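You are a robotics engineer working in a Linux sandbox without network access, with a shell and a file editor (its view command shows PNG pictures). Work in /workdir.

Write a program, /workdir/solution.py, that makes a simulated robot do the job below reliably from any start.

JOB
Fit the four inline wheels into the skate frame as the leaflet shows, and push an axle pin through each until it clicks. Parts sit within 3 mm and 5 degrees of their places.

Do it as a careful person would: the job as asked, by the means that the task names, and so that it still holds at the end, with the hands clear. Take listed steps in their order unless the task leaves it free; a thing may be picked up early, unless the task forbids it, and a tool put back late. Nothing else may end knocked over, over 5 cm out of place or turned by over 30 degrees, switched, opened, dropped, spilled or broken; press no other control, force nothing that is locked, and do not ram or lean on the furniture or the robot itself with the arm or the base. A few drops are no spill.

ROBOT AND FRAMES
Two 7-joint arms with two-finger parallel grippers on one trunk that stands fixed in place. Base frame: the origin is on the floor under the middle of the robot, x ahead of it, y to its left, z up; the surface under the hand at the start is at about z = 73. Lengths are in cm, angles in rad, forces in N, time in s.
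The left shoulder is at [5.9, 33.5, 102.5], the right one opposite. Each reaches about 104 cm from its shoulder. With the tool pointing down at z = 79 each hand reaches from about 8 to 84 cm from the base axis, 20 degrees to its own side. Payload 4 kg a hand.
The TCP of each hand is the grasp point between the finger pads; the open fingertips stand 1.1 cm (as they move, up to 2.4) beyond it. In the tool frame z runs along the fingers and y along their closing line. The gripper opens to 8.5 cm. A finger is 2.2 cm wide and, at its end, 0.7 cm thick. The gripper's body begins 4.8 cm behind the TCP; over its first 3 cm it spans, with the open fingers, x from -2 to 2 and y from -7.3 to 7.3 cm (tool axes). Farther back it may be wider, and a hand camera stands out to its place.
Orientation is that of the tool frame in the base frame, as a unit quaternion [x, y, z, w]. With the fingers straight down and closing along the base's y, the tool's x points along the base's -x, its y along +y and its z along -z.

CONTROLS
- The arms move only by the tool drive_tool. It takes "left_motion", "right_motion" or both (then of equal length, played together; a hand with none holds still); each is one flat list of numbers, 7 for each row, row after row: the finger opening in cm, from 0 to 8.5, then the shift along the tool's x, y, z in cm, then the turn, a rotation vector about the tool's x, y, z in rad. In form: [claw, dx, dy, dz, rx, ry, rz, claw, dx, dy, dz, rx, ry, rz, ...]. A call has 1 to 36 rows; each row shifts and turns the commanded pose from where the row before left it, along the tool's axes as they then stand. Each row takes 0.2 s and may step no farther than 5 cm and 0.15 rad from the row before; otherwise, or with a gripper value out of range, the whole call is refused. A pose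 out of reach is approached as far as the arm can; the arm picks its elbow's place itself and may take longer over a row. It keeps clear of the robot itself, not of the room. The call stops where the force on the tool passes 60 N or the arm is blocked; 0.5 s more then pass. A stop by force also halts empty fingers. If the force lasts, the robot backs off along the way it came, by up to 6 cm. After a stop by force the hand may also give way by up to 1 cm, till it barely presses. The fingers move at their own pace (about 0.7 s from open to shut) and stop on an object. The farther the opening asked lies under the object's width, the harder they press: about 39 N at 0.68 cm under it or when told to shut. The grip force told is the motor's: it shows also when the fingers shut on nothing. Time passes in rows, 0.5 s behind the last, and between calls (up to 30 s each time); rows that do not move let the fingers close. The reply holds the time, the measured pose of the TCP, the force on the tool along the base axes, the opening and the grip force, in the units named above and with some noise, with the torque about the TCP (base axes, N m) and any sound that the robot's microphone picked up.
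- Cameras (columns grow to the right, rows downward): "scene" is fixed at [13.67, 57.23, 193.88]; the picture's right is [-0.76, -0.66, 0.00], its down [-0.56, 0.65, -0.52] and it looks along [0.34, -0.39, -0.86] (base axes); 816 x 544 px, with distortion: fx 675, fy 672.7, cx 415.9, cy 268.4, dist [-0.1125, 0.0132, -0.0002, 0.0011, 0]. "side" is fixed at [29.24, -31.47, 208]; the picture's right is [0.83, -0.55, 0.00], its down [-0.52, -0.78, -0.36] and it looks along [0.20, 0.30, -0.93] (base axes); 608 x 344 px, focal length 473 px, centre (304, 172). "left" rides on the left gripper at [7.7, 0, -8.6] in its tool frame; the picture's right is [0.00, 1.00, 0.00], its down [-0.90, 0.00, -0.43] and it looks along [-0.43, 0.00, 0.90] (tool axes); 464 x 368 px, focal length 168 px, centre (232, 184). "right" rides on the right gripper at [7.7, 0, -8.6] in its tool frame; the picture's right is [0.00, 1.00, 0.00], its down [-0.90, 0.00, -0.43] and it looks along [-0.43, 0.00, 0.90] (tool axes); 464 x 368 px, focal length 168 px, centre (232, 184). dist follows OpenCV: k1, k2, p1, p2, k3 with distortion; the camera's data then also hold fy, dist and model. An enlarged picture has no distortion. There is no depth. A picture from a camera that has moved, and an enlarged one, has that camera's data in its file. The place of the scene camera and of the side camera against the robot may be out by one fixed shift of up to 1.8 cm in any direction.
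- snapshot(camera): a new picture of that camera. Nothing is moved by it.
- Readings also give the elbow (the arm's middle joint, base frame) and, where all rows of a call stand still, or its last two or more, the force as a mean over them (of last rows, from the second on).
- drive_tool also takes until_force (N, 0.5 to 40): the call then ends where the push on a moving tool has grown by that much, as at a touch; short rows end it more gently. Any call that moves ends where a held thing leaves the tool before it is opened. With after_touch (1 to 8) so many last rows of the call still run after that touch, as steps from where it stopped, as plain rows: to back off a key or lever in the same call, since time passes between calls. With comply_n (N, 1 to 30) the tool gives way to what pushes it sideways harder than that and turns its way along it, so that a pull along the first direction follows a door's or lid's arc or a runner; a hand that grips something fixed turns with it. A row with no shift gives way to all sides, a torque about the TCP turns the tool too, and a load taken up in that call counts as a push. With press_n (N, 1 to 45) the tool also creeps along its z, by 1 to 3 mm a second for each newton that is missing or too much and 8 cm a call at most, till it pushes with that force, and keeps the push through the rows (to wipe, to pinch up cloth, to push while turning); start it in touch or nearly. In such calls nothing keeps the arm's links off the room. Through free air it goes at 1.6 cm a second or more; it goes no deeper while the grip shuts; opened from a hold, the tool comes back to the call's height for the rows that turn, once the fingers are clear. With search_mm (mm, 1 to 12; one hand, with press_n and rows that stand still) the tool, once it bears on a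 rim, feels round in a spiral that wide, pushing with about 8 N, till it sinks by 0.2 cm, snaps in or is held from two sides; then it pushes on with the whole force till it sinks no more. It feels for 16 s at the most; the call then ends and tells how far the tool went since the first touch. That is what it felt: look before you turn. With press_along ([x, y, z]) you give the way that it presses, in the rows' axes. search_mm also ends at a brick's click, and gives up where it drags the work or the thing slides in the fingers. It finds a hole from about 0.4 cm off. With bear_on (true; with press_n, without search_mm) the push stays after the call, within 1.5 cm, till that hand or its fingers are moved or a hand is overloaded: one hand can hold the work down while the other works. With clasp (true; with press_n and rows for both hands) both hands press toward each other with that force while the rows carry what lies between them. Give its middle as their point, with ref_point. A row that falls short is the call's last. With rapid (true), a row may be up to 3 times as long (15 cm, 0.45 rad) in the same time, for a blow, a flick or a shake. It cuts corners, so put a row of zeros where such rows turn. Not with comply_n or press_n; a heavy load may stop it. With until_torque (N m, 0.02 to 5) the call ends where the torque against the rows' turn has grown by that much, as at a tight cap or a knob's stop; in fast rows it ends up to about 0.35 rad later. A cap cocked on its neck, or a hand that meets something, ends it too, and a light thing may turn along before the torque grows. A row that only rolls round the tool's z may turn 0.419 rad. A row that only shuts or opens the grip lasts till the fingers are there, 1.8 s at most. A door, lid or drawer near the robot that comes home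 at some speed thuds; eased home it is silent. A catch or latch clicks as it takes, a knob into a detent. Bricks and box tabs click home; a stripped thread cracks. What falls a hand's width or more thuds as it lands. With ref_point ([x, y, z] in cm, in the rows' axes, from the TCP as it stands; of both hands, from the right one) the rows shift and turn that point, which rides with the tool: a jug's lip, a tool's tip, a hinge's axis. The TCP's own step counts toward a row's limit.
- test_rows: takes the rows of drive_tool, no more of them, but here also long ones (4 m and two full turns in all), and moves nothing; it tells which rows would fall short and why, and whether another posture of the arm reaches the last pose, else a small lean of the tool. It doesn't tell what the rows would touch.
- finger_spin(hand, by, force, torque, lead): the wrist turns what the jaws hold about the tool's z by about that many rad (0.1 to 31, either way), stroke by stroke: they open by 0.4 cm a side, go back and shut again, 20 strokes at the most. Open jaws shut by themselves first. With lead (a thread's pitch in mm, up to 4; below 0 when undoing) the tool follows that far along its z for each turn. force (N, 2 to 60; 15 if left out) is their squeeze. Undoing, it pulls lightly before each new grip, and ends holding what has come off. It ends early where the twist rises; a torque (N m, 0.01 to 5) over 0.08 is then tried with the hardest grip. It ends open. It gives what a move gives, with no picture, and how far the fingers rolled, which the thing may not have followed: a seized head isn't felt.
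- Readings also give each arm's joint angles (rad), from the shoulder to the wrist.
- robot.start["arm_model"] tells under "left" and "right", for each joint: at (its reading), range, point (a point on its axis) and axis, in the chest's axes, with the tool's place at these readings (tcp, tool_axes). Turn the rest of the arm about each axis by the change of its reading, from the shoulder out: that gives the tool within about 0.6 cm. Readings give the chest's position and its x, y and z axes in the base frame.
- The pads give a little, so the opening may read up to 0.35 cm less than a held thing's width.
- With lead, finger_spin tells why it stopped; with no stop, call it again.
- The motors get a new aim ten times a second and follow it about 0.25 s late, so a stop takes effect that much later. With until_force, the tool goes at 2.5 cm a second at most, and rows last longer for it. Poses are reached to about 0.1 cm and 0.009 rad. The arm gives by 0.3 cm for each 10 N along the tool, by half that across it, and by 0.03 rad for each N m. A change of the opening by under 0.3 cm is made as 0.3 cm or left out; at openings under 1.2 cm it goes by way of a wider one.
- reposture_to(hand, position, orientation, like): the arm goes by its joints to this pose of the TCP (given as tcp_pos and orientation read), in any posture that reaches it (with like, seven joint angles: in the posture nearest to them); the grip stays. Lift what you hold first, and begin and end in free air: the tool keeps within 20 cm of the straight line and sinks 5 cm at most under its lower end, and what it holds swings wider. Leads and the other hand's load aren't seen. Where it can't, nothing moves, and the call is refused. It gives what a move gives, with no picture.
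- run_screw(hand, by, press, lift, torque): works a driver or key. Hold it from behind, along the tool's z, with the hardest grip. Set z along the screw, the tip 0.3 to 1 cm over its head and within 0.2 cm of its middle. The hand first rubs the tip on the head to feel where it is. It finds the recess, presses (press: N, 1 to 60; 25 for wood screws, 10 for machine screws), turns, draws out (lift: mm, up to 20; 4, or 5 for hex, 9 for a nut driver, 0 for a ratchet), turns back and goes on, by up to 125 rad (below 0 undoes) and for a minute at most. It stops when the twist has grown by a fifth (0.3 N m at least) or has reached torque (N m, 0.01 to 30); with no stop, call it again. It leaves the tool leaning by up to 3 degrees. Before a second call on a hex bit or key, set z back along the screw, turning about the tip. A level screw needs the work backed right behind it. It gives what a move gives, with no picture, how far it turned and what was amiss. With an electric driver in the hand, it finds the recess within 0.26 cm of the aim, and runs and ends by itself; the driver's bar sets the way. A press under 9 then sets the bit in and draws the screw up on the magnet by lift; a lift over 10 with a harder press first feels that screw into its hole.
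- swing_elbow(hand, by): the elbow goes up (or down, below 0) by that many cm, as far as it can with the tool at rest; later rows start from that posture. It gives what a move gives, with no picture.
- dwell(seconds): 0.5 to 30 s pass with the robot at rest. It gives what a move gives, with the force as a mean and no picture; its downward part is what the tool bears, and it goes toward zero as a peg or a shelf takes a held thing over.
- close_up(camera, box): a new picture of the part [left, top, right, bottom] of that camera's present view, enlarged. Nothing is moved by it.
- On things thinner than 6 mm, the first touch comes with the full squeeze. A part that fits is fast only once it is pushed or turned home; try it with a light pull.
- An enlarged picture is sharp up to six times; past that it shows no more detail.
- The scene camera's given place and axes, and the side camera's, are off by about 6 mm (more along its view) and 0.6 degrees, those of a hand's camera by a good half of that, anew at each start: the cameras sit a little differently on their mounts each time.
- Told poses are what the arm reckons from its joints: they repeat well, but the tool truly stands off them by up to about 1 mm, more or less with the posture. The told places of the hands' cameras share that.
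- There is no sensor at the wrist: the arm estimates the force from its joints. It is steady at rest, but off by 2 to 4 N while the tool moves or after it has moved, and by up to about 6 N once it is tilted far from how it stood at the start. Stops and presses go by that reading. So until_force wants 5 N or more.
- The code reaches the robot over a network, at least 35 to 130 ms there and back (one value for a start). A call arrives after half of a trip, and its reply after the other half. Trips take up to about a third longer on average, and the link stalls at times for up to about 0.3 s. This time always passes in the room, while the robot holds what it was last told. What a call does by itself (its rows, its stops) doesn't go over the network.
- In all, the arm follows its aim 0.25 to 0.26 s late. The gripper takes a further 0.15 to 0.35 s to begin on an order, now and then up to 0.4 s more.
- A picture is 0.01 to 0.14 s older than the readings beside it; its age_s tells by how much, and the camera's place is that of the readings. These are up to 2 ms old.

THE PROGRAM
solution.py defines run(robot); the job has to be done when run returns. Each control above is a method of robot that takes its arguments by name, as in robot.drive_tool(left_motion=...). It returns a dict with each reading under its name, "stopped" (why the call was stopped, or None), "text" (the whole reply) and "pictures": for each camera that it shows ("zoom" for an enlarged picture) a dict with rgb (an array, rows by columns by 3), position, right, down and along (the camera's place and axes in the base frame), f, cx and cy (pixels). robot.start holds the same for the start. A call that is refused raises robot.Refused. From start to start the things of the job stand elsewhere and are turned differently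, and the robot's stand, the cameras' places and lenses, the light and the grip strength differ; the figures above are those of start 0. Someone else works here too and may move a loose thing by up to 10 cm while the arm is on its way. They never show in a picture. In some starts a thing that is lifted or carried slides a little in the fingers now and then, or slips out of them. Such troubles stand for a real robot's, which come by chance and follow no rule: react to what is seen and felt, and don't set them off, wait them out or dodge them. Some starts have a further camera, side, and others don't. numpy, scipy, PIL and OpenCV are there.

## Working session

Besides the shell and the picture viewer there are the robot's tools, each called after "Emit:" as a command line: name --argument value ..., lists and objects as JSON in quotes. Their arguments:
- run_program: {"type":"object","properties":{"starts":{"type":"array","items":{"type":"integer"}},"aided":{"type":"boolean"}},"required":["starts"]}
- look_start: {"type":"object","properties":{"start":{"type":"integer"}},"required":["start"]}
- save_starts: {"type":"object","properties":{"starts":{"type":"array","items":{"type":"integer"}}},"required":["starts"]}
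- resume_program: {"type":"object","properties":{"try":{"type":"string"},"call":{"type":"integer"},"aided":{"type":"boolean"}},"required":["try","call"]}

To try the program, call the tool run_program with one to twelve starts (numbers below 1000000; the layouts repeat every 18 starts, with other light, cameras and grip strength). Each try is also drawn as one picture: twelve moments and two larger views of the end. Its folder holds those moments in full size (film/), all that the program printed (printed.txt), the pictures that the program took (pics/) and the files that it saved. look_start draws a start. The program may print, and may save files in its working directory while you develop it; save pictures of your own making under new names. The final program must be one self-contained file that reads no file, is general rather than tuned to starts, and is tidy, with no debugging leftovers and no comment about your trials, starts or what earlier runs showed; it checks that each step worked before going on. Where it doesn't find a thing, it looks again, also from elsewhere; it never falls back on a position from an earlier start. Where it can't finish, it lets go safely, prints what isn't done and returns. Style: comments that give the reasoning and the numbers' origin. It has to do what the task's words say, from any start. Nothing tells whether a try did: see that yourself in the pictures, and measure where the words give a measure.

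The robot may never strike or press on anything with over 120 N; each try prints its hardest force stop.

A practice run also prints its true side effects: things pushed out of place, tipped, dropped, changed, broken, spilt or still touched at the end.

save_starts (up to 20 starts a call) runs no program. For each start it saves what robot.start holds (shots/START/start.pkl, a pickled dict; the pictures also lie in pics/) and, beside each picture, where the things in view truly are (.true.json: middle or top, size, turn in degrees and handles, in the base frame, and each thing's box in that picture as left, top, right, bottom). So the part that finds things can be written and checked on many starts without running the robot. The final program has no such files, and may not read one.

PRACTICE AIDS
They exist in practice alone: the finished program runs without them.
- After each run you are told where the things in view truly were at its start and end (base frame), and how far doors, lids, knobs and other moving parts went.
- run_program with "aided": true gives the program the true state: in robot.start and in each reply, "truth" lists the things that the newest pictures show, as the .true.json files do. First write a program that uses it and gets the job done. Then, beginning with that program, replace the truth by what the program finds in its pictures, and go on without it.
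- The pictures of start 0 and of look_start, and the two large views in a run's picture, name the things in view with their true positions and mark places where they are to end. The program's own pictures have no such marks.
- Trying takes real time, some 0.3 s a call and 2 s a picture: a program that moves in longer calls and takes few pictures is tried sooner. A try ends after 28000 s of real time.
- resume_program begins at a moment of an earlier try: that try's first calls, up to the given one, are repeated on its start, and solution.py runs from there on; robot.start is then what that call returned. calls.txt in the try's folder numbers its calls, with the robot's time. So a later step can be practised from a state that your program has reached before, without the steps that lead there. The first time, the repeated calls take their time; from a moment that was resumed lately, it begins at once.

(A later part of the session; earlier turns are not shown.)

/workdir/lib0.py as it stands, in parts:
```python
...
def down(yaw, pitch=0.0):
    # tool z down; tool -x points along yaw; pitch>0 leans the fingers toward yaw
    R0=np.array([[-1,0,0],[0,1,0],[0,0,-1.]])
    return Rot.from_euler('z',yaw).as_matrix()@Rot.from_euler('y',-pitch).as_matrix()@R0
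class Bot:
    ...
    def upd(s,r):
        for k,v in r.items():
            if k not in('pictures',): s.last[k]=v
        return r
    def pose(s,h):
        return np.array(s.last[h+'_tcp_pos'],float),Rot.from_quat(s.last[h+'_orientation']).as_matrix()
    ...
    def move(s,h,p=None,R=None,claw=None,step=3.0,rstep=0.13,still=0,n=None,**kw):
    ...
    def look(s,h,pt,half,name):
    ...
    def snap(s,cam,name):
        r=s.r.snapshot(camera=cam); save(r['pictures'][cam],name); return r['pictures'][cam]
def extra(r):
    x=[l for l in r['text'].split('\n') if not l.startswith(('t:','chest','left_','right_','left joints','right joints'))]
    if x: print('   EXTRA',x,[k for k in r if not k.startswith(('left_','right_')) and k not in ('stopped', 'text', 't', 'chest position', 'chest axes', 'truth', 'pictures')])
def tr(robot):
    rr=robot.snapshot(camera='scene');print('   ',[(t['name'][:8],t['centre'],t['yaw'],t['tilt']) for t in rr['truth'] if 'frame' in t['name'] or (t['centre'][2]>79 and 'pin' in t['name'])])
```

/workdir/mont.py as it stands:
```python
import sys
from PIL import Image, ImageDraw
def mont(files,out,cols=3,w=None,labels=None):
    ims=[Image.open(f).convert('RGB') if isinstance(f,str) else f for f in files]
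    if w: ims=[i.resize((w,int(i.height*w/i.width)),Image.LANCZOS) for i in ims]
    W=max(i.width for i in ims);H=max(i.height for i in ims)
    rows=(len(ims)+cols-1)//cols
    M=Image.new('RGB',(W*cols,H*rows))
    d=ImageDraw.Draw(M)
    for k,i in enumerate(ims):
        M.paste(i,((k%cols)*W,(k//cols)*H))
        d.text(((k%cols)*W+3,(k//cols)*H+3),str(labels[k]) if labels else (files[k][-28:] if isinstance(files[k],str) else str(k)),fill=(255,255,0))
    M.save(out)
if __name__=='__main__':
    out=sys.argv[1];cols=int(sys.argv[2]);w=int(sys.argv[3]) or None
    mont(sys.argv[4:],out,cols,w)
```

Emit:
resume_program --try "runs/004_start9" --call 50 --aided true

```text
start 9: the program ran to its end; ended at 111 s after 28 calls; force stops 0; side effects: sk pin2 is still touched; picture: runs/009_start9/film.png
truly, at the start (base frame, cm): skate frame middle [61.5, 9.7, 77.4], turned 87.0 degrees; orange inline wheel middle [60.5, 42.3, 77.4], turned -97.0 degrees; teal inline wheel middle [51.0, 43.4, 77.4], turned -97.0 degrees; teal inline wheel middle [59.3, 32.0, 77.4], turned -97.0 degrees; orange inline wheel middle [49.8, 33.1, 77.4], turned -97.0 degrees; axle pin middle [59.4, -10.7, 75.3], turned -94.0 degrees; axle pin middle [59.1, -15.5, 75.3], turned -94.0 degrees; axle pin middle [58.7, -20.3, 75.3], turned -94.0 degrees; axle pin middle [58.4, -25.0, 75.3], turned -94.0 degrees; axle pin board middle [57.7, -17.8, 74.2], turned -94.0 degrees; skate wheel board middle [55.2, 37.7, 74.1], turned -97.0 degrees
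truly, at the end (base frame, cm): skate frame middle [60.5, 9.5, 77.4], turned 82.0 degrees; orange inline wheel middle [58.9, -1.6, 80.6], turned -99.0 degrees; teal inline wheel middle [60.0, 5.8, 80.6], turned -98.0 degrees; teal inline wheel middle [61.1, 13.2, 80.6], turned -98.0 degrees; orange inline wheel middle [62.2, 20.7, 80.6], turned -98.0 degrees; axle pin middle [59.4, -10.7, 75.3], turned -94.0 degrees; axle pin middle [59.1, -15.5, 75.3], turned -94.0 degrees; axle pin middle [60.8, -1.8, 80.7], turned 84.0 degrees; axle pin middle [58.4, -25.1, 75.3], turned -94.0 degrees; axle pin board middle [57.7, -17.8, 74.2], turned -94.0 degrees; skate wheel board middle [55.1, 37.7, 74.1], turned -97.0 degrees; skate leaflet middle [91.9, 8.0, 86.3], turned -104.0 degrees
right t 77.4 to [ 56.26 -20.13  88.7 ] err [-0.01 -0.01 -0.07] rot [-0.0021 -0.0019  0.0038] F [0.9, -0.5, 1.2] open 3.36 0.0 stop None []
right t 80.4 to [ 56.26 -20.13  76.7 ] err [0.   0.01 0.09] rot [ 0.      0.     -0.0022] F [0.5, -0.7, 1.0] open 3.36 0.1 stop None []
right t 81.7 to [ 56.26 -20.12  76.79] err [ 0.   -0.01  0.03] rot [-0.0001 -0.002  -0.    ] F [0.6, -1.0, 1.1] open 1.6 31.0 stop None []
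right t 83.7 to [ 56.26 -20.13  90.7 ] err [-0.01 -0.07 -0.04] rot [ 0.0061  0.0038 -0.0022] F [1.9, 0.4, 0.1] open 1.6 30.8 stop None []
right t 86.7 to [ 62. -10.  92.] err [-0.06  0.05 -0.12] rot [-0.0014  0.0014  0.0061] F [0.5, -1.4, -0.3] open 1.6 30.5 stop None []
right t 90.0 to [69.23 -2.07 92.02] err [ 0.12 -0.06  0.01] rot [-0.0061 -0.0018 -0.003 ] F [0.0, -1.5, -0.7] open 1.6 30.7 stop None []
right t 91.4 to [69.23 -2.07 82.02] err [0.   0.07 0.02] rot [ 0.006  -0.0002 -0.0009] F [0.4, -0.4, 0.8] open 1.6 30.8 stop None []
right t 92.8 to [67.53 -1.97 82.02] err [ 0.01 -0.01  0.01] rot [-0.0061 -0.0018 -0.001 ] F [1.7, -0.4, -0.3] open 1.6 30.7 stop None []
pe 4.72 times; it has an f, cx and cy of its own [np.float64(182.6803304036753), np.float64(212.27589324898594), np.float64(280.9083629631023), np.float64(289.8760389709333)] 794.2
right t 96.6 to [64.64 -1.79 82.02] err [ 0.44 -0.09  0.21] rot [ 0.0018 -0.0061 -0.005 ] F [7.9, 0.4, 0.2] open 1.6 31.4 stop None []
    [('skate fr', [61.3, 9.7, 77.4], 85.0, 0), ('axle pin', [62.7, -1.7, 80.7], 86.0, 89)]
[64.87, -1.86, 82.23] [8.0, 0.3, 0.7] 1.6 None
[64.82, -1.87, 82.25] [9.3, 0.8, 0.5] 1.6 None
[64.67, -1.88, 82.27] [9.7, 0.6, -0.1] 1.6 None
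[64.54, -1.88, 82.29] [10.4, 0.6, 1.0] 1.6 None
[64.4, -1.92, 82.29] [10.5, -0.1, 0.1] 1.6 None
[64.33, -1.9, 82.27] [11.1, 0.2, 0.4] 1.6 None
[64.14, -1.93, 82.29] [10.4, 0.2, 0.5] 1.6 None
[63.98, -1.93, 82.29] [10.2, -0.9, 0.4] 1.6 None
[63.79, -1.97, 82.28] [10.7, -1.0, 0.5] 1.6 None
[63.68, -1.99, 82.29] [11.2, -0.7, 0.5] 1.6 None
[63.51, -2.0, 82.28] [10.5, -1.8, -0.2] 1.6 None
[63.36, -2.04, 82.27] [9.0, -1.5, 0.3] 1.6 None
[63.33, -2.04, 82.27] [10.9, -1.1, 0.2] 1.6 None
[63.17, -2.05, 82.24] [11.5, -1.9, 0.1] 1.6 None
    [('skate fr', [60.5, 9.5, 77.4], 82.0, 0), ('axle pin', [60.8, -1.8, 80.7], 84.0, 89)]
pf 4.30 times; it has an f, cx and cy of its own [np.float64(173.20982207576498), np.float64(173.0666334478885), np.float64(281.23140262107097), np.float64(258.4036820786803)] 722.1
```

```bash
cd /workdir; D=$(ls -d runs/*|tail -1); cat $D/printed.txt | grep -v '^[a-ep][01ef]' | cut -c1-300; cd $D;  python3 ../../mont.py ../../v/a.png 4 464 pe.png pf.png
```

```text
right t 77.4 to [ 56.26 -20.13  88.7 ] err [-0.01 -0.01 -0.07] rot [-0.0021 -0.0019  0.0038] F [0.9, -0.5, 1.2] open 3.36 0.0 stop None []
right t 80.4 to [ 56.26 -20.13  76.7 ] err [0.   0.01 0.09] rot [ 0.      0.     -0.0022] F [0.5, -0.7, 1.0] open 3.36 0.1 stop None []
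right t 81.7 to [ 56.26 -20.12  76.79] err [ 0.   -0.01  0.03] rot [-0.0001 -0.002  -0.    ] F [0.6, -1.0, 1.1] open 1.6 31.0 stop None []
right t 83.7 to [ 56.26 -20.13  90.7 ] err [-0.01 -0.07 -0.04] rot [ 0.0061  0.0038 -0.0022] F [1.9, 0.4, 0.1] open 1.6 30.8 stop None []
right t 86.7 to [ 62. -10.  92.] err [-0.06  0.05 -0.12] rot [-0.0014  0.0014  0.0061] F [0.5, -1.4, -0.3] open 1.6 30.5 stop None []
right t 90.0 to [69.23 -2.07 92.02] err [ 0.12 -0.06  0.01] rot [-0.0061 -0.0018 -0.003 ] F [0.0, -1.5, -0.7] open 1.6 30.7 stop None []
right t 91.4 to [69.23 -2.07 82.02] err [0.   0.07 0.02] rot [ 0.006  -0.0002 -0.0009] F [0.4, -0.4, 0.8] open 1.6 30.8 stop None []
right t 92.8 to [67.53 -1.97 82.02] err [ 0.01 -0.01  0.01] rot [-0.0061 -0.0018 -0.001 ] F [1.7, -0.4, -0.3] open 1.6 30.7 stop None []
right t 96.6 to [64.64 -1.79 82.02] err [ 0.44 -0.09  0.21] rot [ 0.0018 -0.0061 -0.005 ] F [7.9, 0.4, 0.2] open 1.6 31.4 stop None []
    [('skate fr', [61.3, 9.7, 77.4], 85.0, 0), ('axle pin', [62.7, -1.7, 80.7], 86.0, 89)]
[64.87, -1.86, 82.23] [8.0, 0.3, 0.7] 1.6 None
[64.82, -1.87, 82.25] [9.3, 0.8, 0.5] 1.6 None
[64.67, -1.88, 82.27] [9.7, 0.6, -0.1] 1.6 None
[64.54, -1.88, 82.29] [10.4, 0.6, 1.0] 1.6 None
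[64.4, -1.92, 82.29] [10.5, -0.1, 0.1] 1.6 None
[64.33, -1.9, 82.27] [11.1, 0.2, 0.4] 1.6 None
[64.14, -1.93, 82.29] [10.4, 0.2, 0.5] 1.6 None
[63.98, -1.93, 82.29] [10.2, -0.9, 0.4] 1.6 None
[63.79, -1.97, 82.28] [10.7, -1.0, 0.5] 1.6 None
[63.68, -1.99, 82.29] [11.2, -0.7, 0.5] 1.6 None
[63.51, -2.0, 82.28] [10.5, -1.8, -0.2] 1.6 None
[63.36, -2.04, 82.27] [9.0, -1.5, 0.3] 1.6 None
[63.33, -2.04, 82.27] [10.9, -1.1, 0.2] 1.6 None
[63.17, -2.05, 82.24] [11.5, -1.9, 0.1] 1.6 None
    [('skate fr', [60.5, 9.5, 77.4], 82.0, 0), ('axle pin', [60.8, -1.8, 80.7], 84.0, 89)]
```

View /workdir/v/a.png

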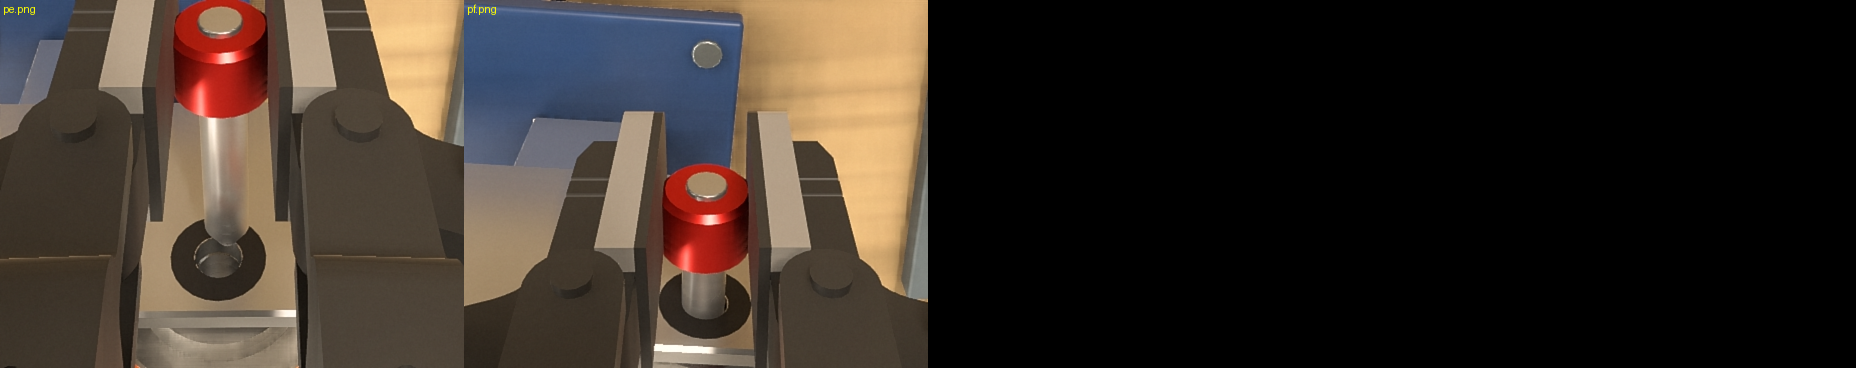

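```bash
cd /workdir; tail -2 runs/009_start9/calls.txt; cat lib0.py > solution.py; cat >> solution.py <<'E'
def run(robot):
    b=Bot(robot); b.claw['right']=0;b.claw['left']=4
    r=b.upd(robot.drive_tool(right_motion=[0,.5,0,0,0,0,0, 3,0,0,0,0,0,0,3,0,0,0,0,0,0,3,0,0,0,0,0,0,3,0,0,0,0,0,0,3,1,0,0,0,0,0,3,0,0,-4,0,0,0,3,0,0,-4,0,0,0]));b.claw['right']=3
    tr(robot)
    h0=np.array([58.9,-1.6,80.6]);yaw=np.radians(81.6)
    a=np.array([np.cos(yaw),np.sin(yaw),0]);n=np.array([-a[1],a[0],0]) # push direction (-x)
    h=h0+a*1.4
    R=down(yaw-np.pi)
    b.move('right',h+[0,0,10]-n*1.4,R,claw=7.5)
    b.move('right',h+[0,0,10]-n*1.4,R,claw=7.5)
    b.move('right',h+[0,0,1.2]-n*1.4,R,step=1)
    b.look('right',h,4,'a')
    for cl in (6.3,6.0,5.7,5.4,5.1,4.8,4.5,4.2,3.8,0):
        o=max(4.5,min(cl,b.last['right_opening']))
        r=b.move('right',h+[0,0,1.2]-n*(o/2-1.6),R,claw=cl,still=3);extra(r);tr(robot)
    b.look('right',h,4,'c')
    b.move('right',claw=7)
    b.move('right',h+[0,0,10]-n*.8,R,claw=7)
    b.move('right',h+[0,0,10]-n*.8-a*9,R,claw=7)
    b.look('right',h,4,'e')
E
```

```text
77 110.4 s snapshot
78 110.5 s close_up
```

Emit:
resume_program --try "runs/009_start9" --call 78 --aided true

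```text
start 9: the program ran to its end; ended at 140 s after 31 calls; force stops 0; side effects: none; picture: runs/010_start9/film.png
truly, at the start (base frame, cm): skate frame middle [61.5, 9.7, 77.4], turned 87.0 degrees; orange inline wheel middle [60.5, 42.3, 77.4], turned -97.0 degrees; teal inline wheel middle [51.0, 43.4, 77.4], turned -97.0 degrees; teal inline wheel middle [59.3, 32.0, 77.4], turned -97.0 degrees; orange inline wheel middle [49.8, 33.1, 77.4], turned -97.0 degrees; axle pin middle [59.4, -10.7, 75.3], turned -94.0 degrees; axle pin middle [59.1, -15.5, 75.3], turned -94.0 degrees; axle pin middle [58.7, -20.3, 75.3], turned -94.0 degrees; axle pin middle [58.4, -25.0, 75.3], turned -94.0 degrees; axle pin board middle [57.7, -17.8, 74.2], turned -94.0 degrees; skate wheel board middle [55.2, 37.7, 74.1], turned -97.0 degrees
truly, at the end (base frame, cm): skate frame middle [60.5, 9.5, 77.4], turned 81.0 degrees; orange inline wheel middle [58.8, -1.6, 80.6], turned -98.0 degrees; teal inline wheel middle [59.9, 5.8, 80.6], turned -98.0 degrees; teal inline wheel middle [61.1, 13.2, 80.6], turned -99.0 degrees; orange inline wheel middle [62.2, 20.6, 80.6], turned -99.0 degrees; axle pin middle [59.4, -10.7, 75.3], turned -94.0 degrees; axle pin middle [59.1, -15.5, 75.3], turned -94.0 degrees; axle pin middle [59.3, -1.7, 80.6], turned 82.0 degrees; axle pin middle [58.4, -25.1, 75.3], turned -94.0 degrees; axle pin board middle [57.7, -17.8, 74.2], turned -94.0 degrees; skate wheel board middle [55.1, 37.7, 74.1], turned -97.0 degrees; skate leaflet middle [91.9, 8.0, 86.3], turned -104.0 degrees
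.3, 0.9, 1.3] open 5.93 5.8 stop None []
    [('skate fr', [60.5, 9.5, 77.4], 82.0, 0), ('axle pin', [60.8, -1.8, 80.7], 84.0, 89)]
right t 125.3 to [60.19 -0.38 81.8 ] err [ 0.17 -0.07  0.01] rot [ 0.0011 -0.0043 -0.0006] F [3.3, 0.8, 0.0] open 5.87 15.4 stop None []
    [('skate fr', [60.5, 9.5, 77.4], 82.0, 0), ('axle pin', [60.8, -1.8, 80.7], 84.0, 89)]
right t 127.5 to [60.04 -0.35 81.8 ] err [ 0.21 -0.07  0.01] rot [ 0.0024 -0.0058 -0.0019] F [6.4, 0.7, 0.4] open 5.68 18.5 stop None []
    [('skate fr', [60.5, 9.5, 77.4], 82.0, 0), ('axle pin', [60.6, -1.8, 80.7], 83.0, 89)]
right t 128.9 to [59.9  -0.33 81.8 ] err [ 0.12 -0.08  0.09] rot [-0.0045 -0.0039  0.0009] F [7.7, -1.0, 1.1] open 5.24 12.2 stop None []
    [('skate fr', [60.5, 9.5, 77.4], 82.0, 0), ('axle pin', [60.2, -1.8, 80.7], 83.0, 89)]
right t 130.4 to [59.75 -0.31 81.8 ] err [-0.05 -0.08  0.11] rot [ 0.0002  0.0028 -0.0035] F [6.0, -1.4, 1.8] open 4.71 8.2 stop None []
    [('skate fr', [60.5, 9.5, 77.4], 81.0, 0), ('axle pin', [59.6, -1.7, 80.6], 82.0, 91)]
right t 131.9 to [59.75 -0.31 81.8 ] err [-0.07 -0.07  0.08] rot [-0.003  -0.0026 -0.0006] F [4.6, -3.2, 3.7] open 4.71 15.2 stop None []
    [('skate fr', [60.5, 9.5, 77.4], 81.0, 0), ('axle pin', [59.6, -1.7, 80.6], 83.0, 91)]
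right t 133.4 to [59.75 -0.31 81.8 ] err [-0.09 -0.07  0.08] rot [-0.0015 -0.0013 -0.0006] F [2.3, -4.9, 5.8] open 4.67 29.1 stop None []
    [('skate fr', [60.5, 9.5, 77.4], 81.0, 0), ('axle pin', [59.5, -1.7, 80.6], 83.0, 91)]
right t 134.9 to [59.75 -0.31 81.8 ] err [-0.1  -0.06  0.08] rot [-0.0028  0.0002 -0.0006] F [0.3, -6.3, 7.5] open 4.67 28.8 stop None []
    [('skate fr', [60.5, 9.5, 77.4], 81.0, 0), ('axle pin', [59.5, -1.7, 80.6], 83.0, 91)]
c 4.21 times; it has an f, cx and cy of its own [np.float64(169.1672615915489), np.float64(176.77580890262269), np.float64(279.33766416516846), np.float64(263.8104269357822)] 708.4
right t 137.4 to [59.65 -0.37 81.88] err [-0.09  0.01  0.03] rot [-0.0026  0.003  -0.    ] F [2.4, -1.1, -0.7] open 6.99 0.1 stop None []
right t 138.6 to [59.9  -0.33 90.6 ] err [-0.1   0.32 -0.5 ] rot [0.0045 0.0039 0.0065] F [1.2, -0.2, -0.8] open 6.99 0.0 stop None []
right t 140.0 to [58.58 -9.24 90.6 ] err [0.06 0.08 0.  ] rot [ 0.0074  0.0037 -0.0006] F [1.5, 0.3, 0.1] open 6.99 0.0 stop None []
e 5.65 times; it has an f, cx and cy of its own [np.float64(182.65373476387344), np.float64(58.48158965147659), np.float64(264.8078826054929), np.float64(123.38336644635598)] 950.0
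```

```bash
cd /workdir; D=$(ls -d runs/*|tail -1); cat $D/printed.txt | grep -v '^[a-ep] ' | cut -c1-300; cd $D;  python3 ../../mont.py ../../v/a.png 4 464 a.png c.png e.png
```

```text
    [('skate fr', [60.5, 9.5, 77.4], 82.0, 0), ('axle pin', [60.8, -1.8, 80.7], 84.0, 89)]
right t 116.2 to [60.49 -0.42 90.6 ] err [0.09 0.04 0.01] rot [ 0.0024 -0.0059 -0.0006] F [1.7, -1.0, -0.3] open 7.56 0.1 stop None []
right t 117.0 to [60.49 -0.42 90.6 ] err [ 0.01 -0.02 -0.03] rot [-0.0028  0.0002 -0.0006] F [2.5, -0.3, 0.4] open 7.56 0.2 stop None []
right t 119.3 to [60.49 -0.42 81.8 ] err [-0.1   0.02  0.01] rot [-0.0026  0.003  -0.0006] F [1.5, -0.7, 0.9] open 7.56 0.2 stop None []
right t 120.9 to [60.64 -0.44 81.8 ] err [-0.03  0.04  0.  ] rot [ 0.0069 -0.0019  0.0065] F [-0.5, -1.2, -0.2] open 6.37 0.4 stop None []
    [('skate fr', [60.5, 9.5, 77.4], 82.0, 0), ('axle pin', [60.8, -1.8, 80.7], 84.0, 89)]
right t 122.4 to [60.49 -0.42 81.8 ] err [-0.05  0.04  0.04] rot [-0.0011  0.0043 -0.0006] F [-1.8, -0.1, 1.6] open 6.04 1.9 stop None []
    [('skate fr', [60.5, 9.5, 77.4], 82.0, 0), ('axle pin', [60.8, -1.8, 80.7], 84.0, 89)]
right t 123.8 to [60.34 -0.4  81.8 ] err [ 0.06 -0.05 -0.02] rot [ 0.0004  0.0056 -0.0006] F [-1.3, 0.9, 1.3] open 5.93 5.8 stop None []
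    [('skate fr', [60.5, 9.5, 77.4], 82.0, 0), ('axle pin', [60.8, -1.8, 80.7], 84.0, 89)]
right t 125.3 to [60.19 -0.38 81.8 ] err [ 0.17 -0.07  0.01] rot [ 0.0011 -0.0043 -0.0006] F [3.3, 0.8, 0.0] open 5.87 15.4 stop None []
    [('skate fr', [60.5, 9.5, 77.4], 82.0, 0), ('axle pin', [60.8, -1.8, 80.7], 84.0, 89)]
right t 127.5 to [60.04 -0.35 81.8 ] err [ 0.21 -0.07  0.01] rot [ 0.0024 -0.0058 -0.0019] F [6.4, 0.7, 0.4] open 5.68 18.5 stop None []
    [('skate fr', [60.5, 9.5, 77.4], 82.0, 0), ('axle pin', [60.6, -1.8, 80.7], 83.0, 89)]
right t 128.9 to [59.9  -0.33 81.8 ] err [ 0.12 -0.08  0.09] rot [-0.0045 -0.0039  0.0009] F [7.7, -1.0, 1.1] open 5.24 12.2 stop None []
    [('skate fr', [60.5, 9.5, 77.4], 82.0, 0), ('axle pin', [60.2, -1.8, 80.7], 83.0, 89)]
right t 130.4 to [59.75 -0.31 81.8 ] err [-0.05 -0.08  0.11] rot [ 0.0002  0.0028 -0.0035] F [6.0, -1.4, 1.8] open 4.71 8.2 stop None []
    [('skate fr', [60.5, 9.5, 77.4], 81.0, 0), ('axle pin', [59.6, -1.7, 80.6], 82.0, 91)]
right t 131.9 to [59.75 -0.31 81.8 ] err [-0.07 -0.07  0.08] rot [-0.003  -0.0026 -0.0006] F [4.6, -3.2, 3.7] open 4.71 15.2 stop None []
    [('skate fr', [60.5, 9.5, 77.4], 81.0, 0), ('axle pin', [59.6, -1.7, 80.6], 83.0, 91)]
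right t 133.4 to [59.75 -0.31 81.8 ] err [-0.09 -0.07  0.08] rot [-0.0015 -0.0013 -0.0006] F [2.3, -4.9, 5.8] open 4.67 29.1 stop None []
    [('skate fr', [60.5, 9.5, 77.4], 81.0, 0), ('axle pin', [59.5, -1.7, 80.6], 83.0, 91)]
right t 134.9 to [59.75 -0.31 81.8 ] err [-0.1  -0.06  0.08] rot [-0.0028  0.0002 -0.0006] F [0.3, -6.3, 7.5] open 4.67 28.8 stop None []
    [('skate fr', [60.5, 9.5, 77.4], 81.0, 0), ('axle pin', [59.5, -1.7, 80.6], 83.0, 91)]
right t 137.4 to [59.65 -0.37 81.88] err [-0.09  0.01  0.03] rot [-0.0026  0.003  -0.    ] F [2.4, -1.1, -0.7] open 6.99 0.1 stop None []
right t 138.6 to [59.9  -0.33 90.6 ] err [-0.1   0.32 -0.5 ] rot [0.0045 0.0039 0.0065] F [1.2, -0.2, -0.8] open 6.99 0.0 stop None []
right t 140.0 to [58.58 -9.24 90.6 ] err [0.06 0.08 0.  ] rot [ 0.0074  0.0037 -0.0006] F [1.5, 0.3, 0.1] open 6.99 0.0 stop None []
```

View /workdir/v/a.png

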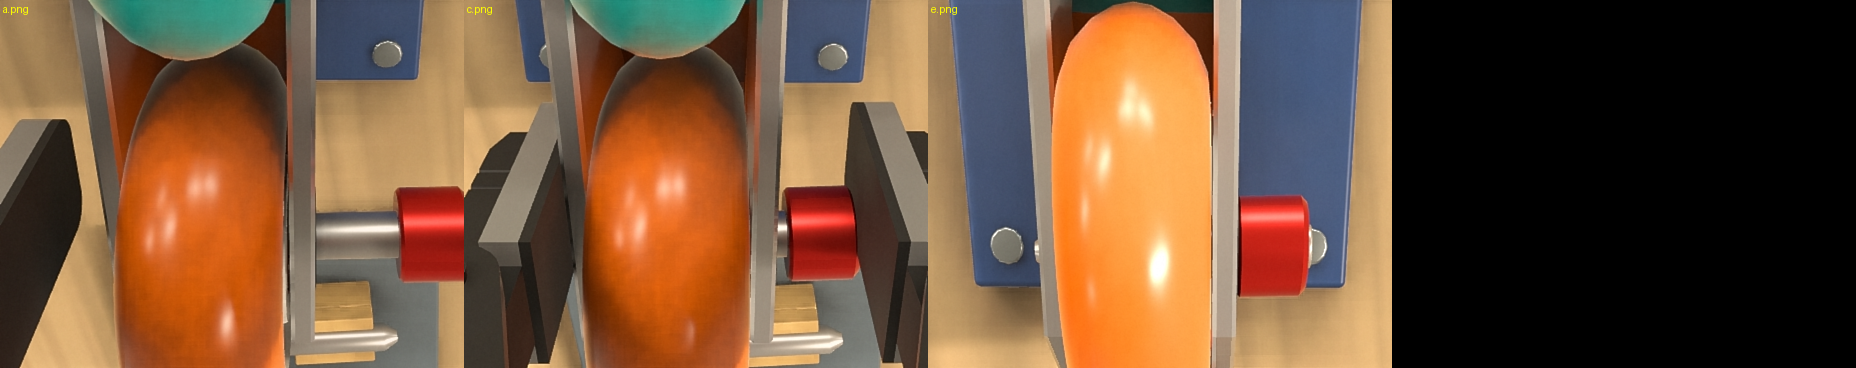

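```bash
cd /workdir; python3 - <<'E'
s=open('lib0.py').read()
s=s.replace("            if k not in('pictures',): s.last[k]=v\n","            if k not in('pictures',): s.last[k]=v\n        extra(r)\n")
open('lib0.py','w').write(s)
t=open('solution.py').read()
t=t[t.index('def run('):].replace('extra(r);','')
t+='''    tr(robot)
    b.move('right',[60,-10,100],down(-.2))
    b.move('right',[72,4,98],down(-.24,0.3))
    b.snap('right','l0')
    for i,(dy,dz) in enumerate([(13,5),(13,-5),(0,-5),(0,5),(-13,5),(-13,-5)]):
        q=np.array([91,8,86.3])+dy*np.array([.24,.97,0])+dz*np.array([.5,-.1,.86])
        b.move('right',q+[-16,4,9]-np.array([0,max(0,dy*.5),0]),down(-.24,0.2))
        b.look('right',q,7.5,f'l{i+1}')
'''
open('solution.py','w').write(s+t)
E
```

```text
(no output)
```

Emit:
resume_program --try "runs/009_start9" --call 78 --aided true

```text
start 9: the program ran to its end; ended at 154 s after 47 calls; force stops 0; side effects: none; picture: runs/011_start9/film.png
truly, at the start (base frame, cm): skate frame middle [61.5, 9.7, 77.4], turned 87.0 degrees; orange inline wheel middle [60.5, 42.3, 77.4], turned -97.0 degrees; teal inline wheel middle [51.0, 43.4, 77.4], turned -97.0 degrees; teal inline wheel middle [59.3, 32.0, 77.4], turned -97.0 degrees; orange inline wheel middle [49.8, 33.1, 77.4], turned -97.0 degrees; axle pin middle [59.4, -10.7, 75.3], turned -94.0 degrees; axle pin middle [59.1, -15.5, 75.3], turned -94.0 degrees; axle pin middle [58.7, -20.3, 75.3], turned -94.0 degrees; axle pin middle [58.4, -25.0, 75.3], turned -94.0 degrees; axle pin board middle [57.7, -17.8, 74.2], turned -94.0 degrees; skate wheel board middle [55.2, 37.7, 74.1], turned -97.0 degrees
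truly, at the end (base frame, cm): skate frame middle [60.5, 9.5, 77.4], turned 82.0 degrees; orange inline wheel middle [58.9, -1.6, 80.6], turned -98.0 degrees; teal inline wheel middle [59.9, 5.8, 80.6], turned -98.0 degrees; teal inline wheel middle [61.1, 13.2, 80.6], turned -98.0 degrees; orange inline wheel middle [62.2, 20.7, 80.6], turned -98.0 degrees; axle pin middle [59.4, -10.7, 75.3], turned -94.0 degrees; axle pin middle [59.1, -15.5, 75.3], turned -94.0 degrees; axle pin middle [59.4, -1.7, 80.6], turned 83.0 degrees; axle pin middle [58.4, -25.1, 75.3], turned -94.0 degrees; skate leaflet middle [91.9, 8.0, 86.3], turned -104.0 degrees; axle pin board middle [57.7, -17.8, 74.2], turned -94.0 degrees; skate wheel board middle [55.1, 37.7, 74.1], turned -97.0 degrees
ach, approached as far as the arm can', "right joints allow a turn about the tool's z of"]
right t 148.1 to [75.62 18.61 91.  ] err [ -3.68 -14.38   6.62] rot [-0.0245 -0.1025 -0.0014] F [-0.5, 0.1, 0.5] open 7.05 0.0 stop None []
l2 6.04 times; it has an f, cx and cy of its own [np.float64(301.5909787427576), np.float64(172.26338811371366), np.float64(378.432845713945), np.float64(232.9684630209517)] 1015.5
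   EXTRA ['right hand out of reach, approached as far as the arm can: row 1 (row 1: joint 4 at its end (1 is at the shoulder); short by 1.8 cm and 0.017 rad)'] ['right hand out of reach, approached as far as the arm can', "right joints allow a turn about the tool's z of"]
right t 149.3 to [72.5 12.5 91. ] err [-0.7  -7.72  6.  ] rot [-0.0176 -0.097  -0.0026] F [0.8, -0.1, 0.9] open 7.09 0.0 stop None []
l3 5.99 times; it has an f, cx and cy of its own [np.float64(232.1397061957937), np.float64(175.92616981564683), np.float64(309.6205640152401), np.float64(237.1360474930095)] 1006.3
   EXTRA ['right hand out of reach, approached as far as the arm can: row 1 (row 1: joint 4 at its end (1 is at the shoulder); short by 2.2 cm and 0.017 rad)'] ['right hand out of reach, approached as far as the arm can', "right joints allow a turn about the tool's z of"]
right t 150.3 to [77.5 11.5 99.6] err [-5.62 -6.61 -2.59] rot [-0.0159 -0.0995 -0.0026] F [1.2, -0.6, 0.3] open 7.09 0.0 stop None []
l4 5.46 times; it has an f, cx and cy of its own [np.float64(232.936976408154), np.float64(228.8502901536556), np.float64(317.94910703979235), np.float64(296.0098733526499)] 917.5
   EXTRA ['right hand out of reach, approached as far as the arm can: row 1 (row 1: joint 4 at its end (1 is at the shoulder); short by 1.2 cm and 0.017 rad)'] ['right hand out of reach, approached as far as the arm can', "right joints allow a turn about the tool's z of"]
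right t 151.4 to [74.38 -1.11 99.6 ] err [-2.18  4.9  -2.22] rot [-0.0085 -0.0882 -0.0019] F [0.2, -0.6, 0.2] open 7.05 0.1 stop None []
l5 5.40 times; it has an f, cx and cy of its own [np.float64(163.87405718298302), np.float64(227.27950669291295), np.float64(249.87215449663327), np.float64(295.2180035706966)] 906.9
right t 153.8 to [69.38 -0.11 91.  ] err [ 0.02  0.06 -0.04] rot [-0.0005 -0.0017  0.0022] F [0.0, 0.0, 0.8] open 7.05 0.0 stop None []
l6 5.18 times; it has an f, cx and cy of its own [np.float64(186.17507959954008), np.float64(214.41983283639544), np.float64(275.66277847574867), np.float64(285.1151149486002)] 871.4
```

```bash
cd /workdir; D=$(ls -d runs/*|tail -1); cat $D/printed.txt | grep -v '^[a-epl][0-9]* ' | cut -c1-200 | tail -32; cd $D;  python3 ../../mont.py ../../v/a.png 3 600 l1.png l4.png l5.png l2.png l3.png l6.png
```

```text
right t 125.5 to [60.19 -0.38 81.8 ] err [ 0.18 -0.06  0.04] rot [0.0002 0.0028 0.0022] F [2.6, -1.9, 2.2] open 5.87 15.1 stop None []
    [('skate fr', [60.5, 9.5, 77.4], 82.0, 0), ('axle pin', [60.8, -1.8, 80.7], 84.0, 90)]
right t 127.7 to [60.04 -0.35 81.8 ] err [ 0.2  -0.1   0.07] rot [ 0.0067 -0.0047 -0.0019] F [5.5, -1.6, 3.1] open 5.72 18.5 stop None []
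    [('skate fr', [60.5, 9.5, 77.4], 82.0, 0), ('axle pin', [60.6, -1.8, 80.7], 84.0, 90)]
right t 129.7 to [59.9  -0.33 81.8 ] err [ 0.15 -0.07  0.08] rot [-0.0076 -0.0065 -0.0006] F [8.0, -1.8, 3.7] open 5.32 15.0 stop None []
    [('skate fr', [60.5, 9.5, 77.4], 82.0, 0), ('axle pin', [60.2, -1.8, 80.7], 83.0, 90)]
right t 131.2 to [59.75 -0.31 81.8 ] err [ 0.08 -0.08  0.12] rot [ 0.0067 -0.0047 -0.0019] F [8.8, -4.0, 6.0] open 4.88 12.4 stop None []
    [('skate fr', [60.5, 9.5, 77.4], 82.0, 0), ('axle pin', [59.8, -1.7, 80.6], 83.0, 91)]
right t 133.2 to [59.75 -0.31 81.8 ] err [ 0.01 -0.06  0.14] rot [-0.0028  0.0002 -0.0019] F [7.4, -4.6, 6.5] open 4.71 15.7 stop None []
    [('skate fr', [60.5, 9.5, 77.4], 82.0, 0), ('axle pin', [59.6, -1.7, 80.6], 83.0, 91)]
right t 134.6 to [59.75 -0.31 81.8 ] err [-0.01 -0.05  0.15] rot [-0.0056  0.0004 -0.0019] F [5.9, -5.9, 10.1] open 4.67 28.7 stop None []
    [('skate fr', [60.5, 9.5, 77.4], 82.0, 0), ('axle pin', [59.6, -1.7, 80.6], 83.0, 91)]
right t 136.1 to [59.75 -0.31 81.8 ] err [-0.02 -0.05  0.15] rot [-0.0056  0.0004 -0.0019] F [5.4, -6.4, 11.5] open 4.64 28.5 stop None []
    [('skate fr', [60.5, 9.5, 77.4], 82.0, 0), ('axle pin', [59.6, -1.7, 80.6], 83.0, 91)]
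   EXTRA ['heard: snap'] ["right joints allow a turn about the tool's z of", 'heard']
right t 137.9 to [59.73 -0.36 81.95] err [-0.04  0.01 -0.02] rot [0. 0. 0.] F [0.9, -0.8, 0.1] open 7.05 0.1 stop None []
right t 139.1 to [59.9  -0.33 90.6 ] err [-0.38  0.4  -0.73] rot [0.0091 0.0078 0.0065] F [1.2, -0.9, -0.5] open 7.05 0.0 stop None []
right t 140.5 to [58.58 -9.24 90.6 ] err [-0.01  0.02 -0.04] rot [ 0.0043  0.0011 -0.0006] F [1.1, 0.6, 0.5] open 7.05 0.0 stop None []
    [('skate fr', [60.5, 9.5, 77.4], 82.0, 0), ('axle pin', [59.4, -1.7, 80.6], 83.0, 91)]
right t 143.7 to [ 60. -10. 100.] err [-0.01 -0.04  0.  ] rot [0.     0.     0.0056] F [0.5, -0.5, -0.6] open 7.09 0.2 stop None []
right t 146.0 to [72.  4. 98.] err [-0.09 -0.08 -0.18] rot [-0.0019 -0.0012 -0.0037] F [0.7, 0.2, 0.1] open 7.09 0.0 stop None []
   EXTRA ['right hand out of reach, approached as far as the arm can: row 1 (row 1: joint 4 at its end (1 is at the shoulder); short by 2.8 cm and 0.017 rad)'] ['right hand out of reach, approached as
right t 146.9 to [80.62 17.61 99.6 ] err [ -8.67 -13.69  -1.79] rot [-0.0261 -0.1003 -0.0036] F [0.4, -0.6, 0.1] open 7.05 0.1 stop None []
   EXTRA ['right hand out of reach, approached as far as the arm can: row 1 (row 1: joint 4 at its end (1 is at the shoulder); short by 2.4 cm and 0.017 rad)'] ['right hand out of reach, approached as
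right t 148.1 to [75.62 18.61 91.  ] err [ -3.68 -14.38   6.62] rot [-0.0245 -0.1025 -0.0014] F [-0.5, 0.1, 0.5] open 7.05 0.0 stop None []
   EXTRA ['right hand out of reach, approached as far as the arm can: row 1 (row 1: joint 4 at its end (1 is at the shoulder); short by 1.8 cm and 0.017 rad)'] ['right hand out of reach, approached as
right t 149.3 to [72.5 12.5 91. ] err [-0.7  -7.72  6.  ] rot [-0.0176 -0.097  -0.0026] F [0.8, -0.1, 0.9] open 7.09 0.0 stop None []
   EXTRA ['right hand out of reach, approached as far as the arm can: row 1 (row 1: joint 4 at its end (1 is at the shoulder); short by 2.2 cm and 0.017 rad)'] ['right hand out of reach, approached as
right t 150.3 to [77.5 11.5 99.6] err [-5.62 -6.61 -2.59] rot [-0.0159 -0.0995 -0.0026] F [1.2, -0.6, 0.3] open 7.09 0.0 stop None []
   EXTRA ['right hand out of reach, approached as far as the arm can: row 1 (row 1: joint 4 at its end (1 is at the shoulder); short by 1.2 cm and 0.017 rad)'] ['right hand out of reach, approached as
right t 151.4 to [74.38 -1.11 99.6 ] err [-2.18  4.9  -2.22] rot [-0.0085 -0.0882 -0.0019] F [0.2, -0.6, 0.2] open 7.05 0.1 stop None []
right t 153.8 to [69.38 -0.11 91.  ] err [ 0.02  0.06 -0.04] rot [-0.0005 -0.0017  0.0022] F [0.0, 0.0, 0.8] open 7.05 0.0 stop None []
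```

View /workdir/v/a.png

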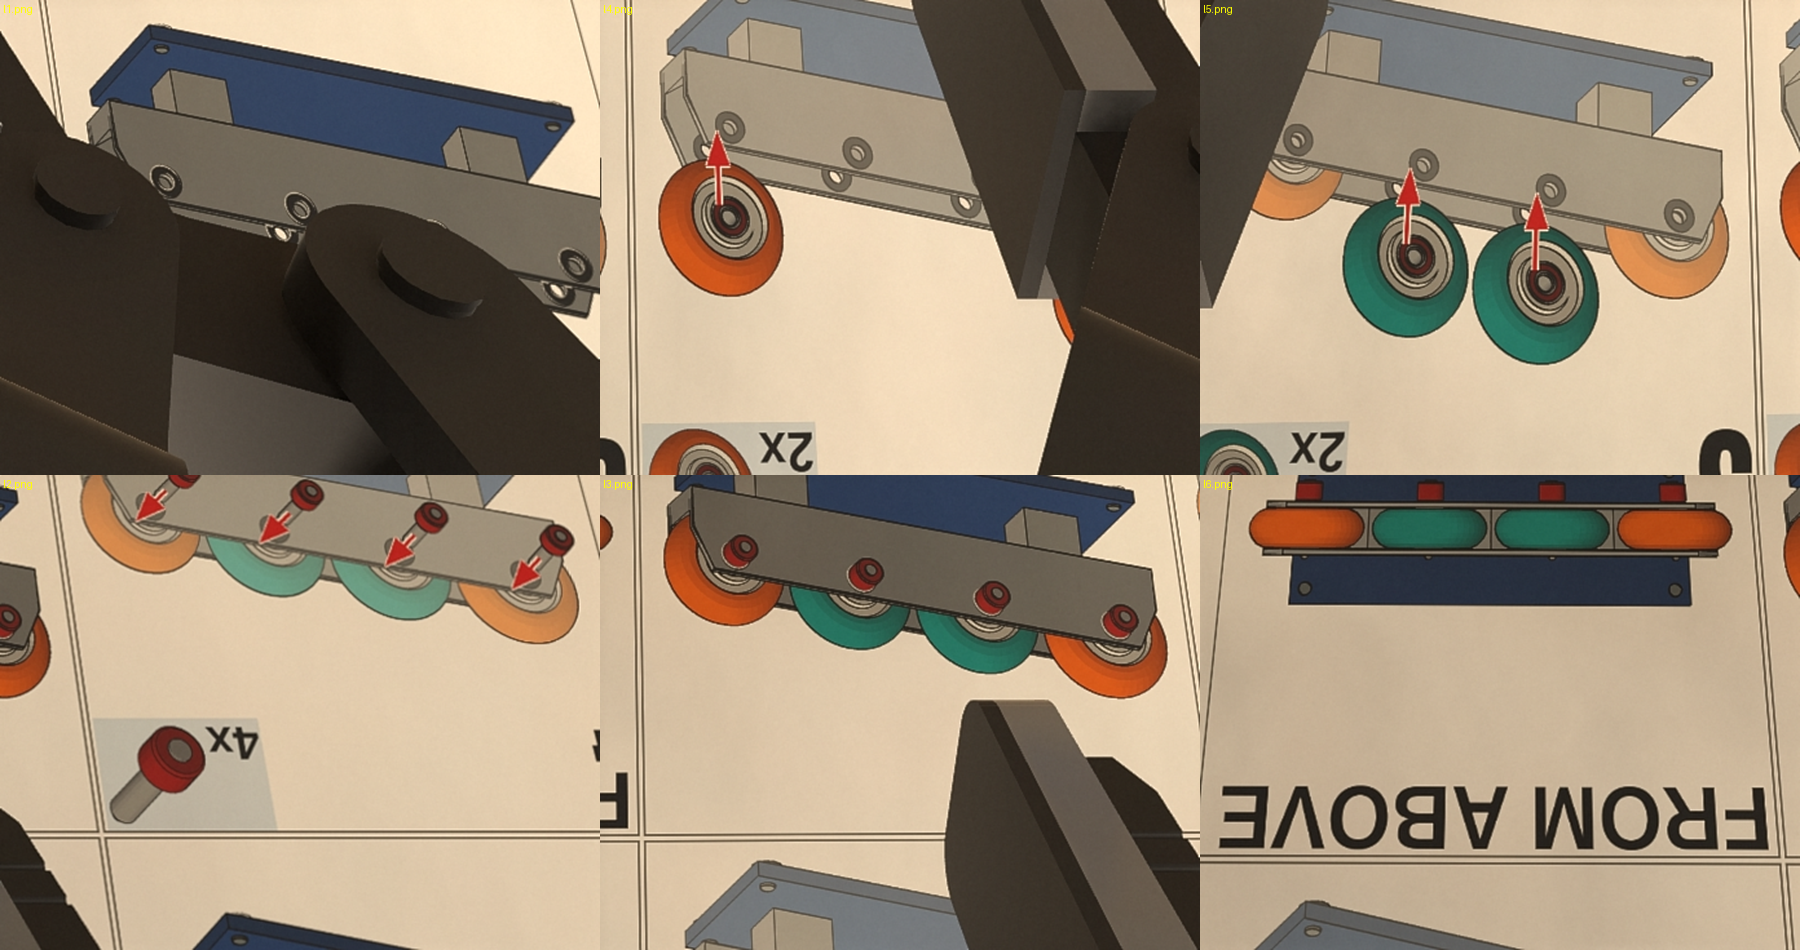

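```bash
cd /workdir
cat lib0.py > solution.py; cat >> solution.py <<'E'
def run(robot):
    b=Bot(robot)
    T=robot.start['truth']
    fr=[t for t in T if t['name']=='skate frame'][0]
    c=np.array(fr['centre']);yaw=np.radians(fr['yaw'])
    log={'truth':T}
    def shot(h,box,name):
        r=robot.close_up(camera=h,box=box) if box else robot.snapshot(camera=h)
        p=r['pictures']['zoom' if box else h]
        p['tcp']=b.last[h+'_tcp_pos'];p['quat']=b.last[h+'_orientation'];p['open']=b.last[h+'_opening']
        log[name]=p
    for h,s in (('left',1),('right',-1)):
        o='right' if h=='left' else 'left'
        b.move(o,[35,-s*50,102],down(-s*.6))
        b.move(h,[62,s*52,88],down(s*1.2))
        shot(h,None,h+'_f')
        shot(h,[110,200,354,368],h+'_fb')
        shot(h,[115,205,205,277],h+'_fl');shot(h,[259,205,349,277],h+'_fr')
        for op in (6.0,4.5,2.4,1.6):
            b.move(h,claw=op,still=3)
            shot(h,[160,180,304,294],h+f'_o{op}')
        b.move(h,claw=8.5,still=3)
        shot(h,[110,200,354,368],h+'_fb2')
        b.move(h,[55,s*20,98],down(s*1.0))
        for i,(y,pt,back,up) in enumerate([(.6,0,4,14),(1.3,0,4,14),(2.1,0,0,14),(2.9,0,-2,14),(3.7,0,0,14),(4.5,0,2,14),(5.2,0,2,14),(5.2,.4,6,12),(4.5,-.3,-6,14),(1.3,.3,4,20),(.7,.45,8,10)]):
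            d=np.array([np.cos(s*y),np.sin(s*y),0])
            if i in(7,8,9): 
                pass
            if i==9: b.move(h,c+[0,0,18],down(s*2.9))
            b.move(h,c+[0,0,up]-back*d,down(s*y,pt))
            p=b.look(h,c+[0,0,0],17,'tmp');p['tcp']=b.last[h+'_tcp_pos'];p['quat']=b.last[h+'_orientation'];log[f'{h}_v{i}']=p
        b.move(h,[45,s*30,102],down(s*.6))
    pickle.dump(log,open('log.pkl','wb'))
E
sed -i 's/^        print(h,.t.,r/        if np.linalg.norm(p1-p)>.4: print(h,"t",r/; s/^        print(name,r.*//' solution.py; grep -n "norm(p1-p)" solution.py
```

```text
40:        if np.linalg.norm(p1-p)>.4: print(h,"t",r['t'],'to',np.round(p,2),'err',np.round(p1-p,2),'rot',np.round(Rot.from_matrix(R1@R.T).as_rotvec(),4),'F',r[h+'_contact_force'],'open',r[h+'_opening'],r[h+'_grasp_force'],'stop',r['stopped'],list(r['pictures']))
```

Emit:
run_program --starts '[1,3,13]' --aided true

```text
start 1: the program ran to its end; ended at 97 s after 82 calls; force stops 0; side effects: none; picture: runs/012_start1/film.png
truly, at the start (base frame, cm): skate frame middle [53.9, 4.2, 77.4], turned -41.0 degrees; orange inline wheel middle [56.2, 39.7, 77.4], turned -74.0 degrees; teal inline wheel middle [47.0, 37.0, 77.4], turned -74.0 degrees; teal inline wheel middle [59.1, 29.7, 77.4], turned -74.0 degrees; orange inline wheel middle [49.9, 27.0, 77.4], turned -74.0 degrees; axle pin middle [48.5, -22.1, 75.3], turned -57.0 degrees; axle pin middle [51.1, -26.1, 75.3], turned -57.0 degrees; axle pin middle [53.7, -30.2, 75.3], turned -57.0 degrees; axle pin middle [56.3, -34.2, 75.3], turned -57.0 degrees; skate wheel board middle [53.0, 33.3, 74.1], turned -74.0 degrees; axle pin board middle [51.4, -28.8, 74.2], turned -57.0 degrees
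truly, at the end (base frame, cm): skate frame middle [53.9, 4.2, 77.4], turned -41.0 degrees; orange inline wheel middle [56.2, 39.7, 77.4], turned -74.0 degrees; teal inline wheel middle [47.0, 37.0, 77.4], turned -74.0 degrees; teal inline wheel middle [59.1, 29.7, 77.4], turned -74.0 degrees; orange inline wheel middle [49.9, 27.0, 77.4], turned -74.0 degrees; axle pin middle [48.5, -22.1, 75.3], turned -57.0 degrees; axle pin middle [51.1, -26.1, 75.3], turned -57.0 degrees; axle pin middle [53.7, -30.2, 75.3], turned -57.0 degrees; axle pin middle [56.3, -34.2, 75.3], turned -57.0 degrees; axle pin board middle [51.4, -28.8, 74.2], turned -57.0 degrees; skate wheel board middle [53.0, 33.3, 74.1], turned -74.0 degrees

start 3: the program ran to its end; ended at 100 s after 82 calls; force stops 0; side effects: none; picture: runs/012_start3/film.png
truly, at the start (base frame, cm): skate frame middle [57.3, 4.4, 77.4], turned 136.0 degrees; orange inline wheel middle [65.1, 37.1, 77.4], turned -104.0 degrees; teal inline wheel middle [55.7, 39.4, 77.4], turned -104.0 degrees; teal inline wheel middle [62.6, 27.0, 77.4], turned -104.0 degrees; orange inline wheel middle [53.3, 29.3, 77.4], turned -104.0 degrees; axle pin middle [63.7, -19.4, 75.3], turned -86.0 degrees; axle pin middle [64.1, -24.2, 75.3], turned -86.0 degrees; axle pin middle [64.5, -29.0, 75.3], turned -86.0 degrees; axle pin middle [64.9, -33.7, 75.3], turned -86.0 degrees; skate wheel board middle [59.2, 33.2, 74.1], turned -104.0 degrees; axle pin board middle [63.2, -26.7, 74.2], turned -86.0 degrees
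truly, at the end (base frame, cm): skate frame middle [55.3, -0.3, 77.4], turned 134.0 degrees; orange inline wheel middle [65.1, 37.1, 77.4], turned -104.0 degrees; teal inline wheel middle [55.7, 39.4, 77.4], turned -104.0 degrees; teal inline wheel middle [62.6, 27.0, 77.4], turned -104.0 degrees; orange inline wheel middle [53.3, 29.3, 77.4], turned -104.0 degrees; axle pin middle [63.7, -19.4, 75.3], turned -86.0 degrees; axle pin middle [64.1, -24.2, 75.3], turned -86.0 degrees; axle pin middle [64.5, -29.0, 75.3], turned -86.0 degrees; axle pin middle [64.9, -33.7, 75.3], turned -86.0 degrees; axle pin board middle [63.2, -26.7, 74.2], turned -86.0 degrees; skate wheel board middle [59.2, 33.2, 74.1], turned -104.0 degrees

start 13: the program ran to its end; ended at 111 s after 82 calls; force stops 0; side effects: none; picture: runs/012_start13/film.png
truly, at the start (base frame, cm): skate frame middle [54.5, -7.3, 77.4], turned -52.0 degrees; orange inline wheel middle [58.1, 25.0, 77.4], turned -89.0 degrees; teal inline wheel middle [48.5, 24.7, 77.4], turned -89.0 degrees; teal inline wheel middle [58.3, 14.6, 77.4], turned -89.0 degrees; orange inline wheel middle [48.7, 14.3, 77.4], turned -89.0 degrees; axle pin middle [61.6, -27.1, 75.3], turned -88.0 degrees; axle pin middle [61.7, -31.9, 75.3], turned -88.0 degrees; axle pin middle [61.9, -36.7, 75.3], turned -88.0 degrees; axle pin middle [62.0, -41.5, 75.3], turned -88.0 degrees; skate wheel board middle [53.4, 19.6, 74.1], turned -89.0 degrees; axle pin board middle [60.7, -34.3, 74.2], turned -88.0 degrees; skate leaflet middle [89.1, 4.5, 86.3], turned -100.0 degrees
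truly, at the end (base frame, cm): skate frame middle [54.5, -7.3, 77.4], turned -52.0 degrees; orange inline wheel middle [58.1, 25.0, 77.4], turned -89.0 degrees; teal inline wheel middle [48.5, 24.7, 77.4], turned -89.0 degrees; teal inline wheel middle [58.3, 14.6, 77.4], turned -89.0 degrees; orange inline wheel middle [48.7, 14.3, 77.4], turned -89.0 degrees; axle pin middle [61.6, -27.1, 75.3], turned -88.0 degrees; axle pin middle [61.7, -31.9, 75.3], turned -88.0 degrees; axle pin middle [61.9, -36.7, 75.3], turned -88.0 degrees; axle pin middle [62.0, -41.5, 75.3], turned -88.0 degrees; axle pin board middle [60.7, -34.3, 74.2], turned -88.0 degrees
```

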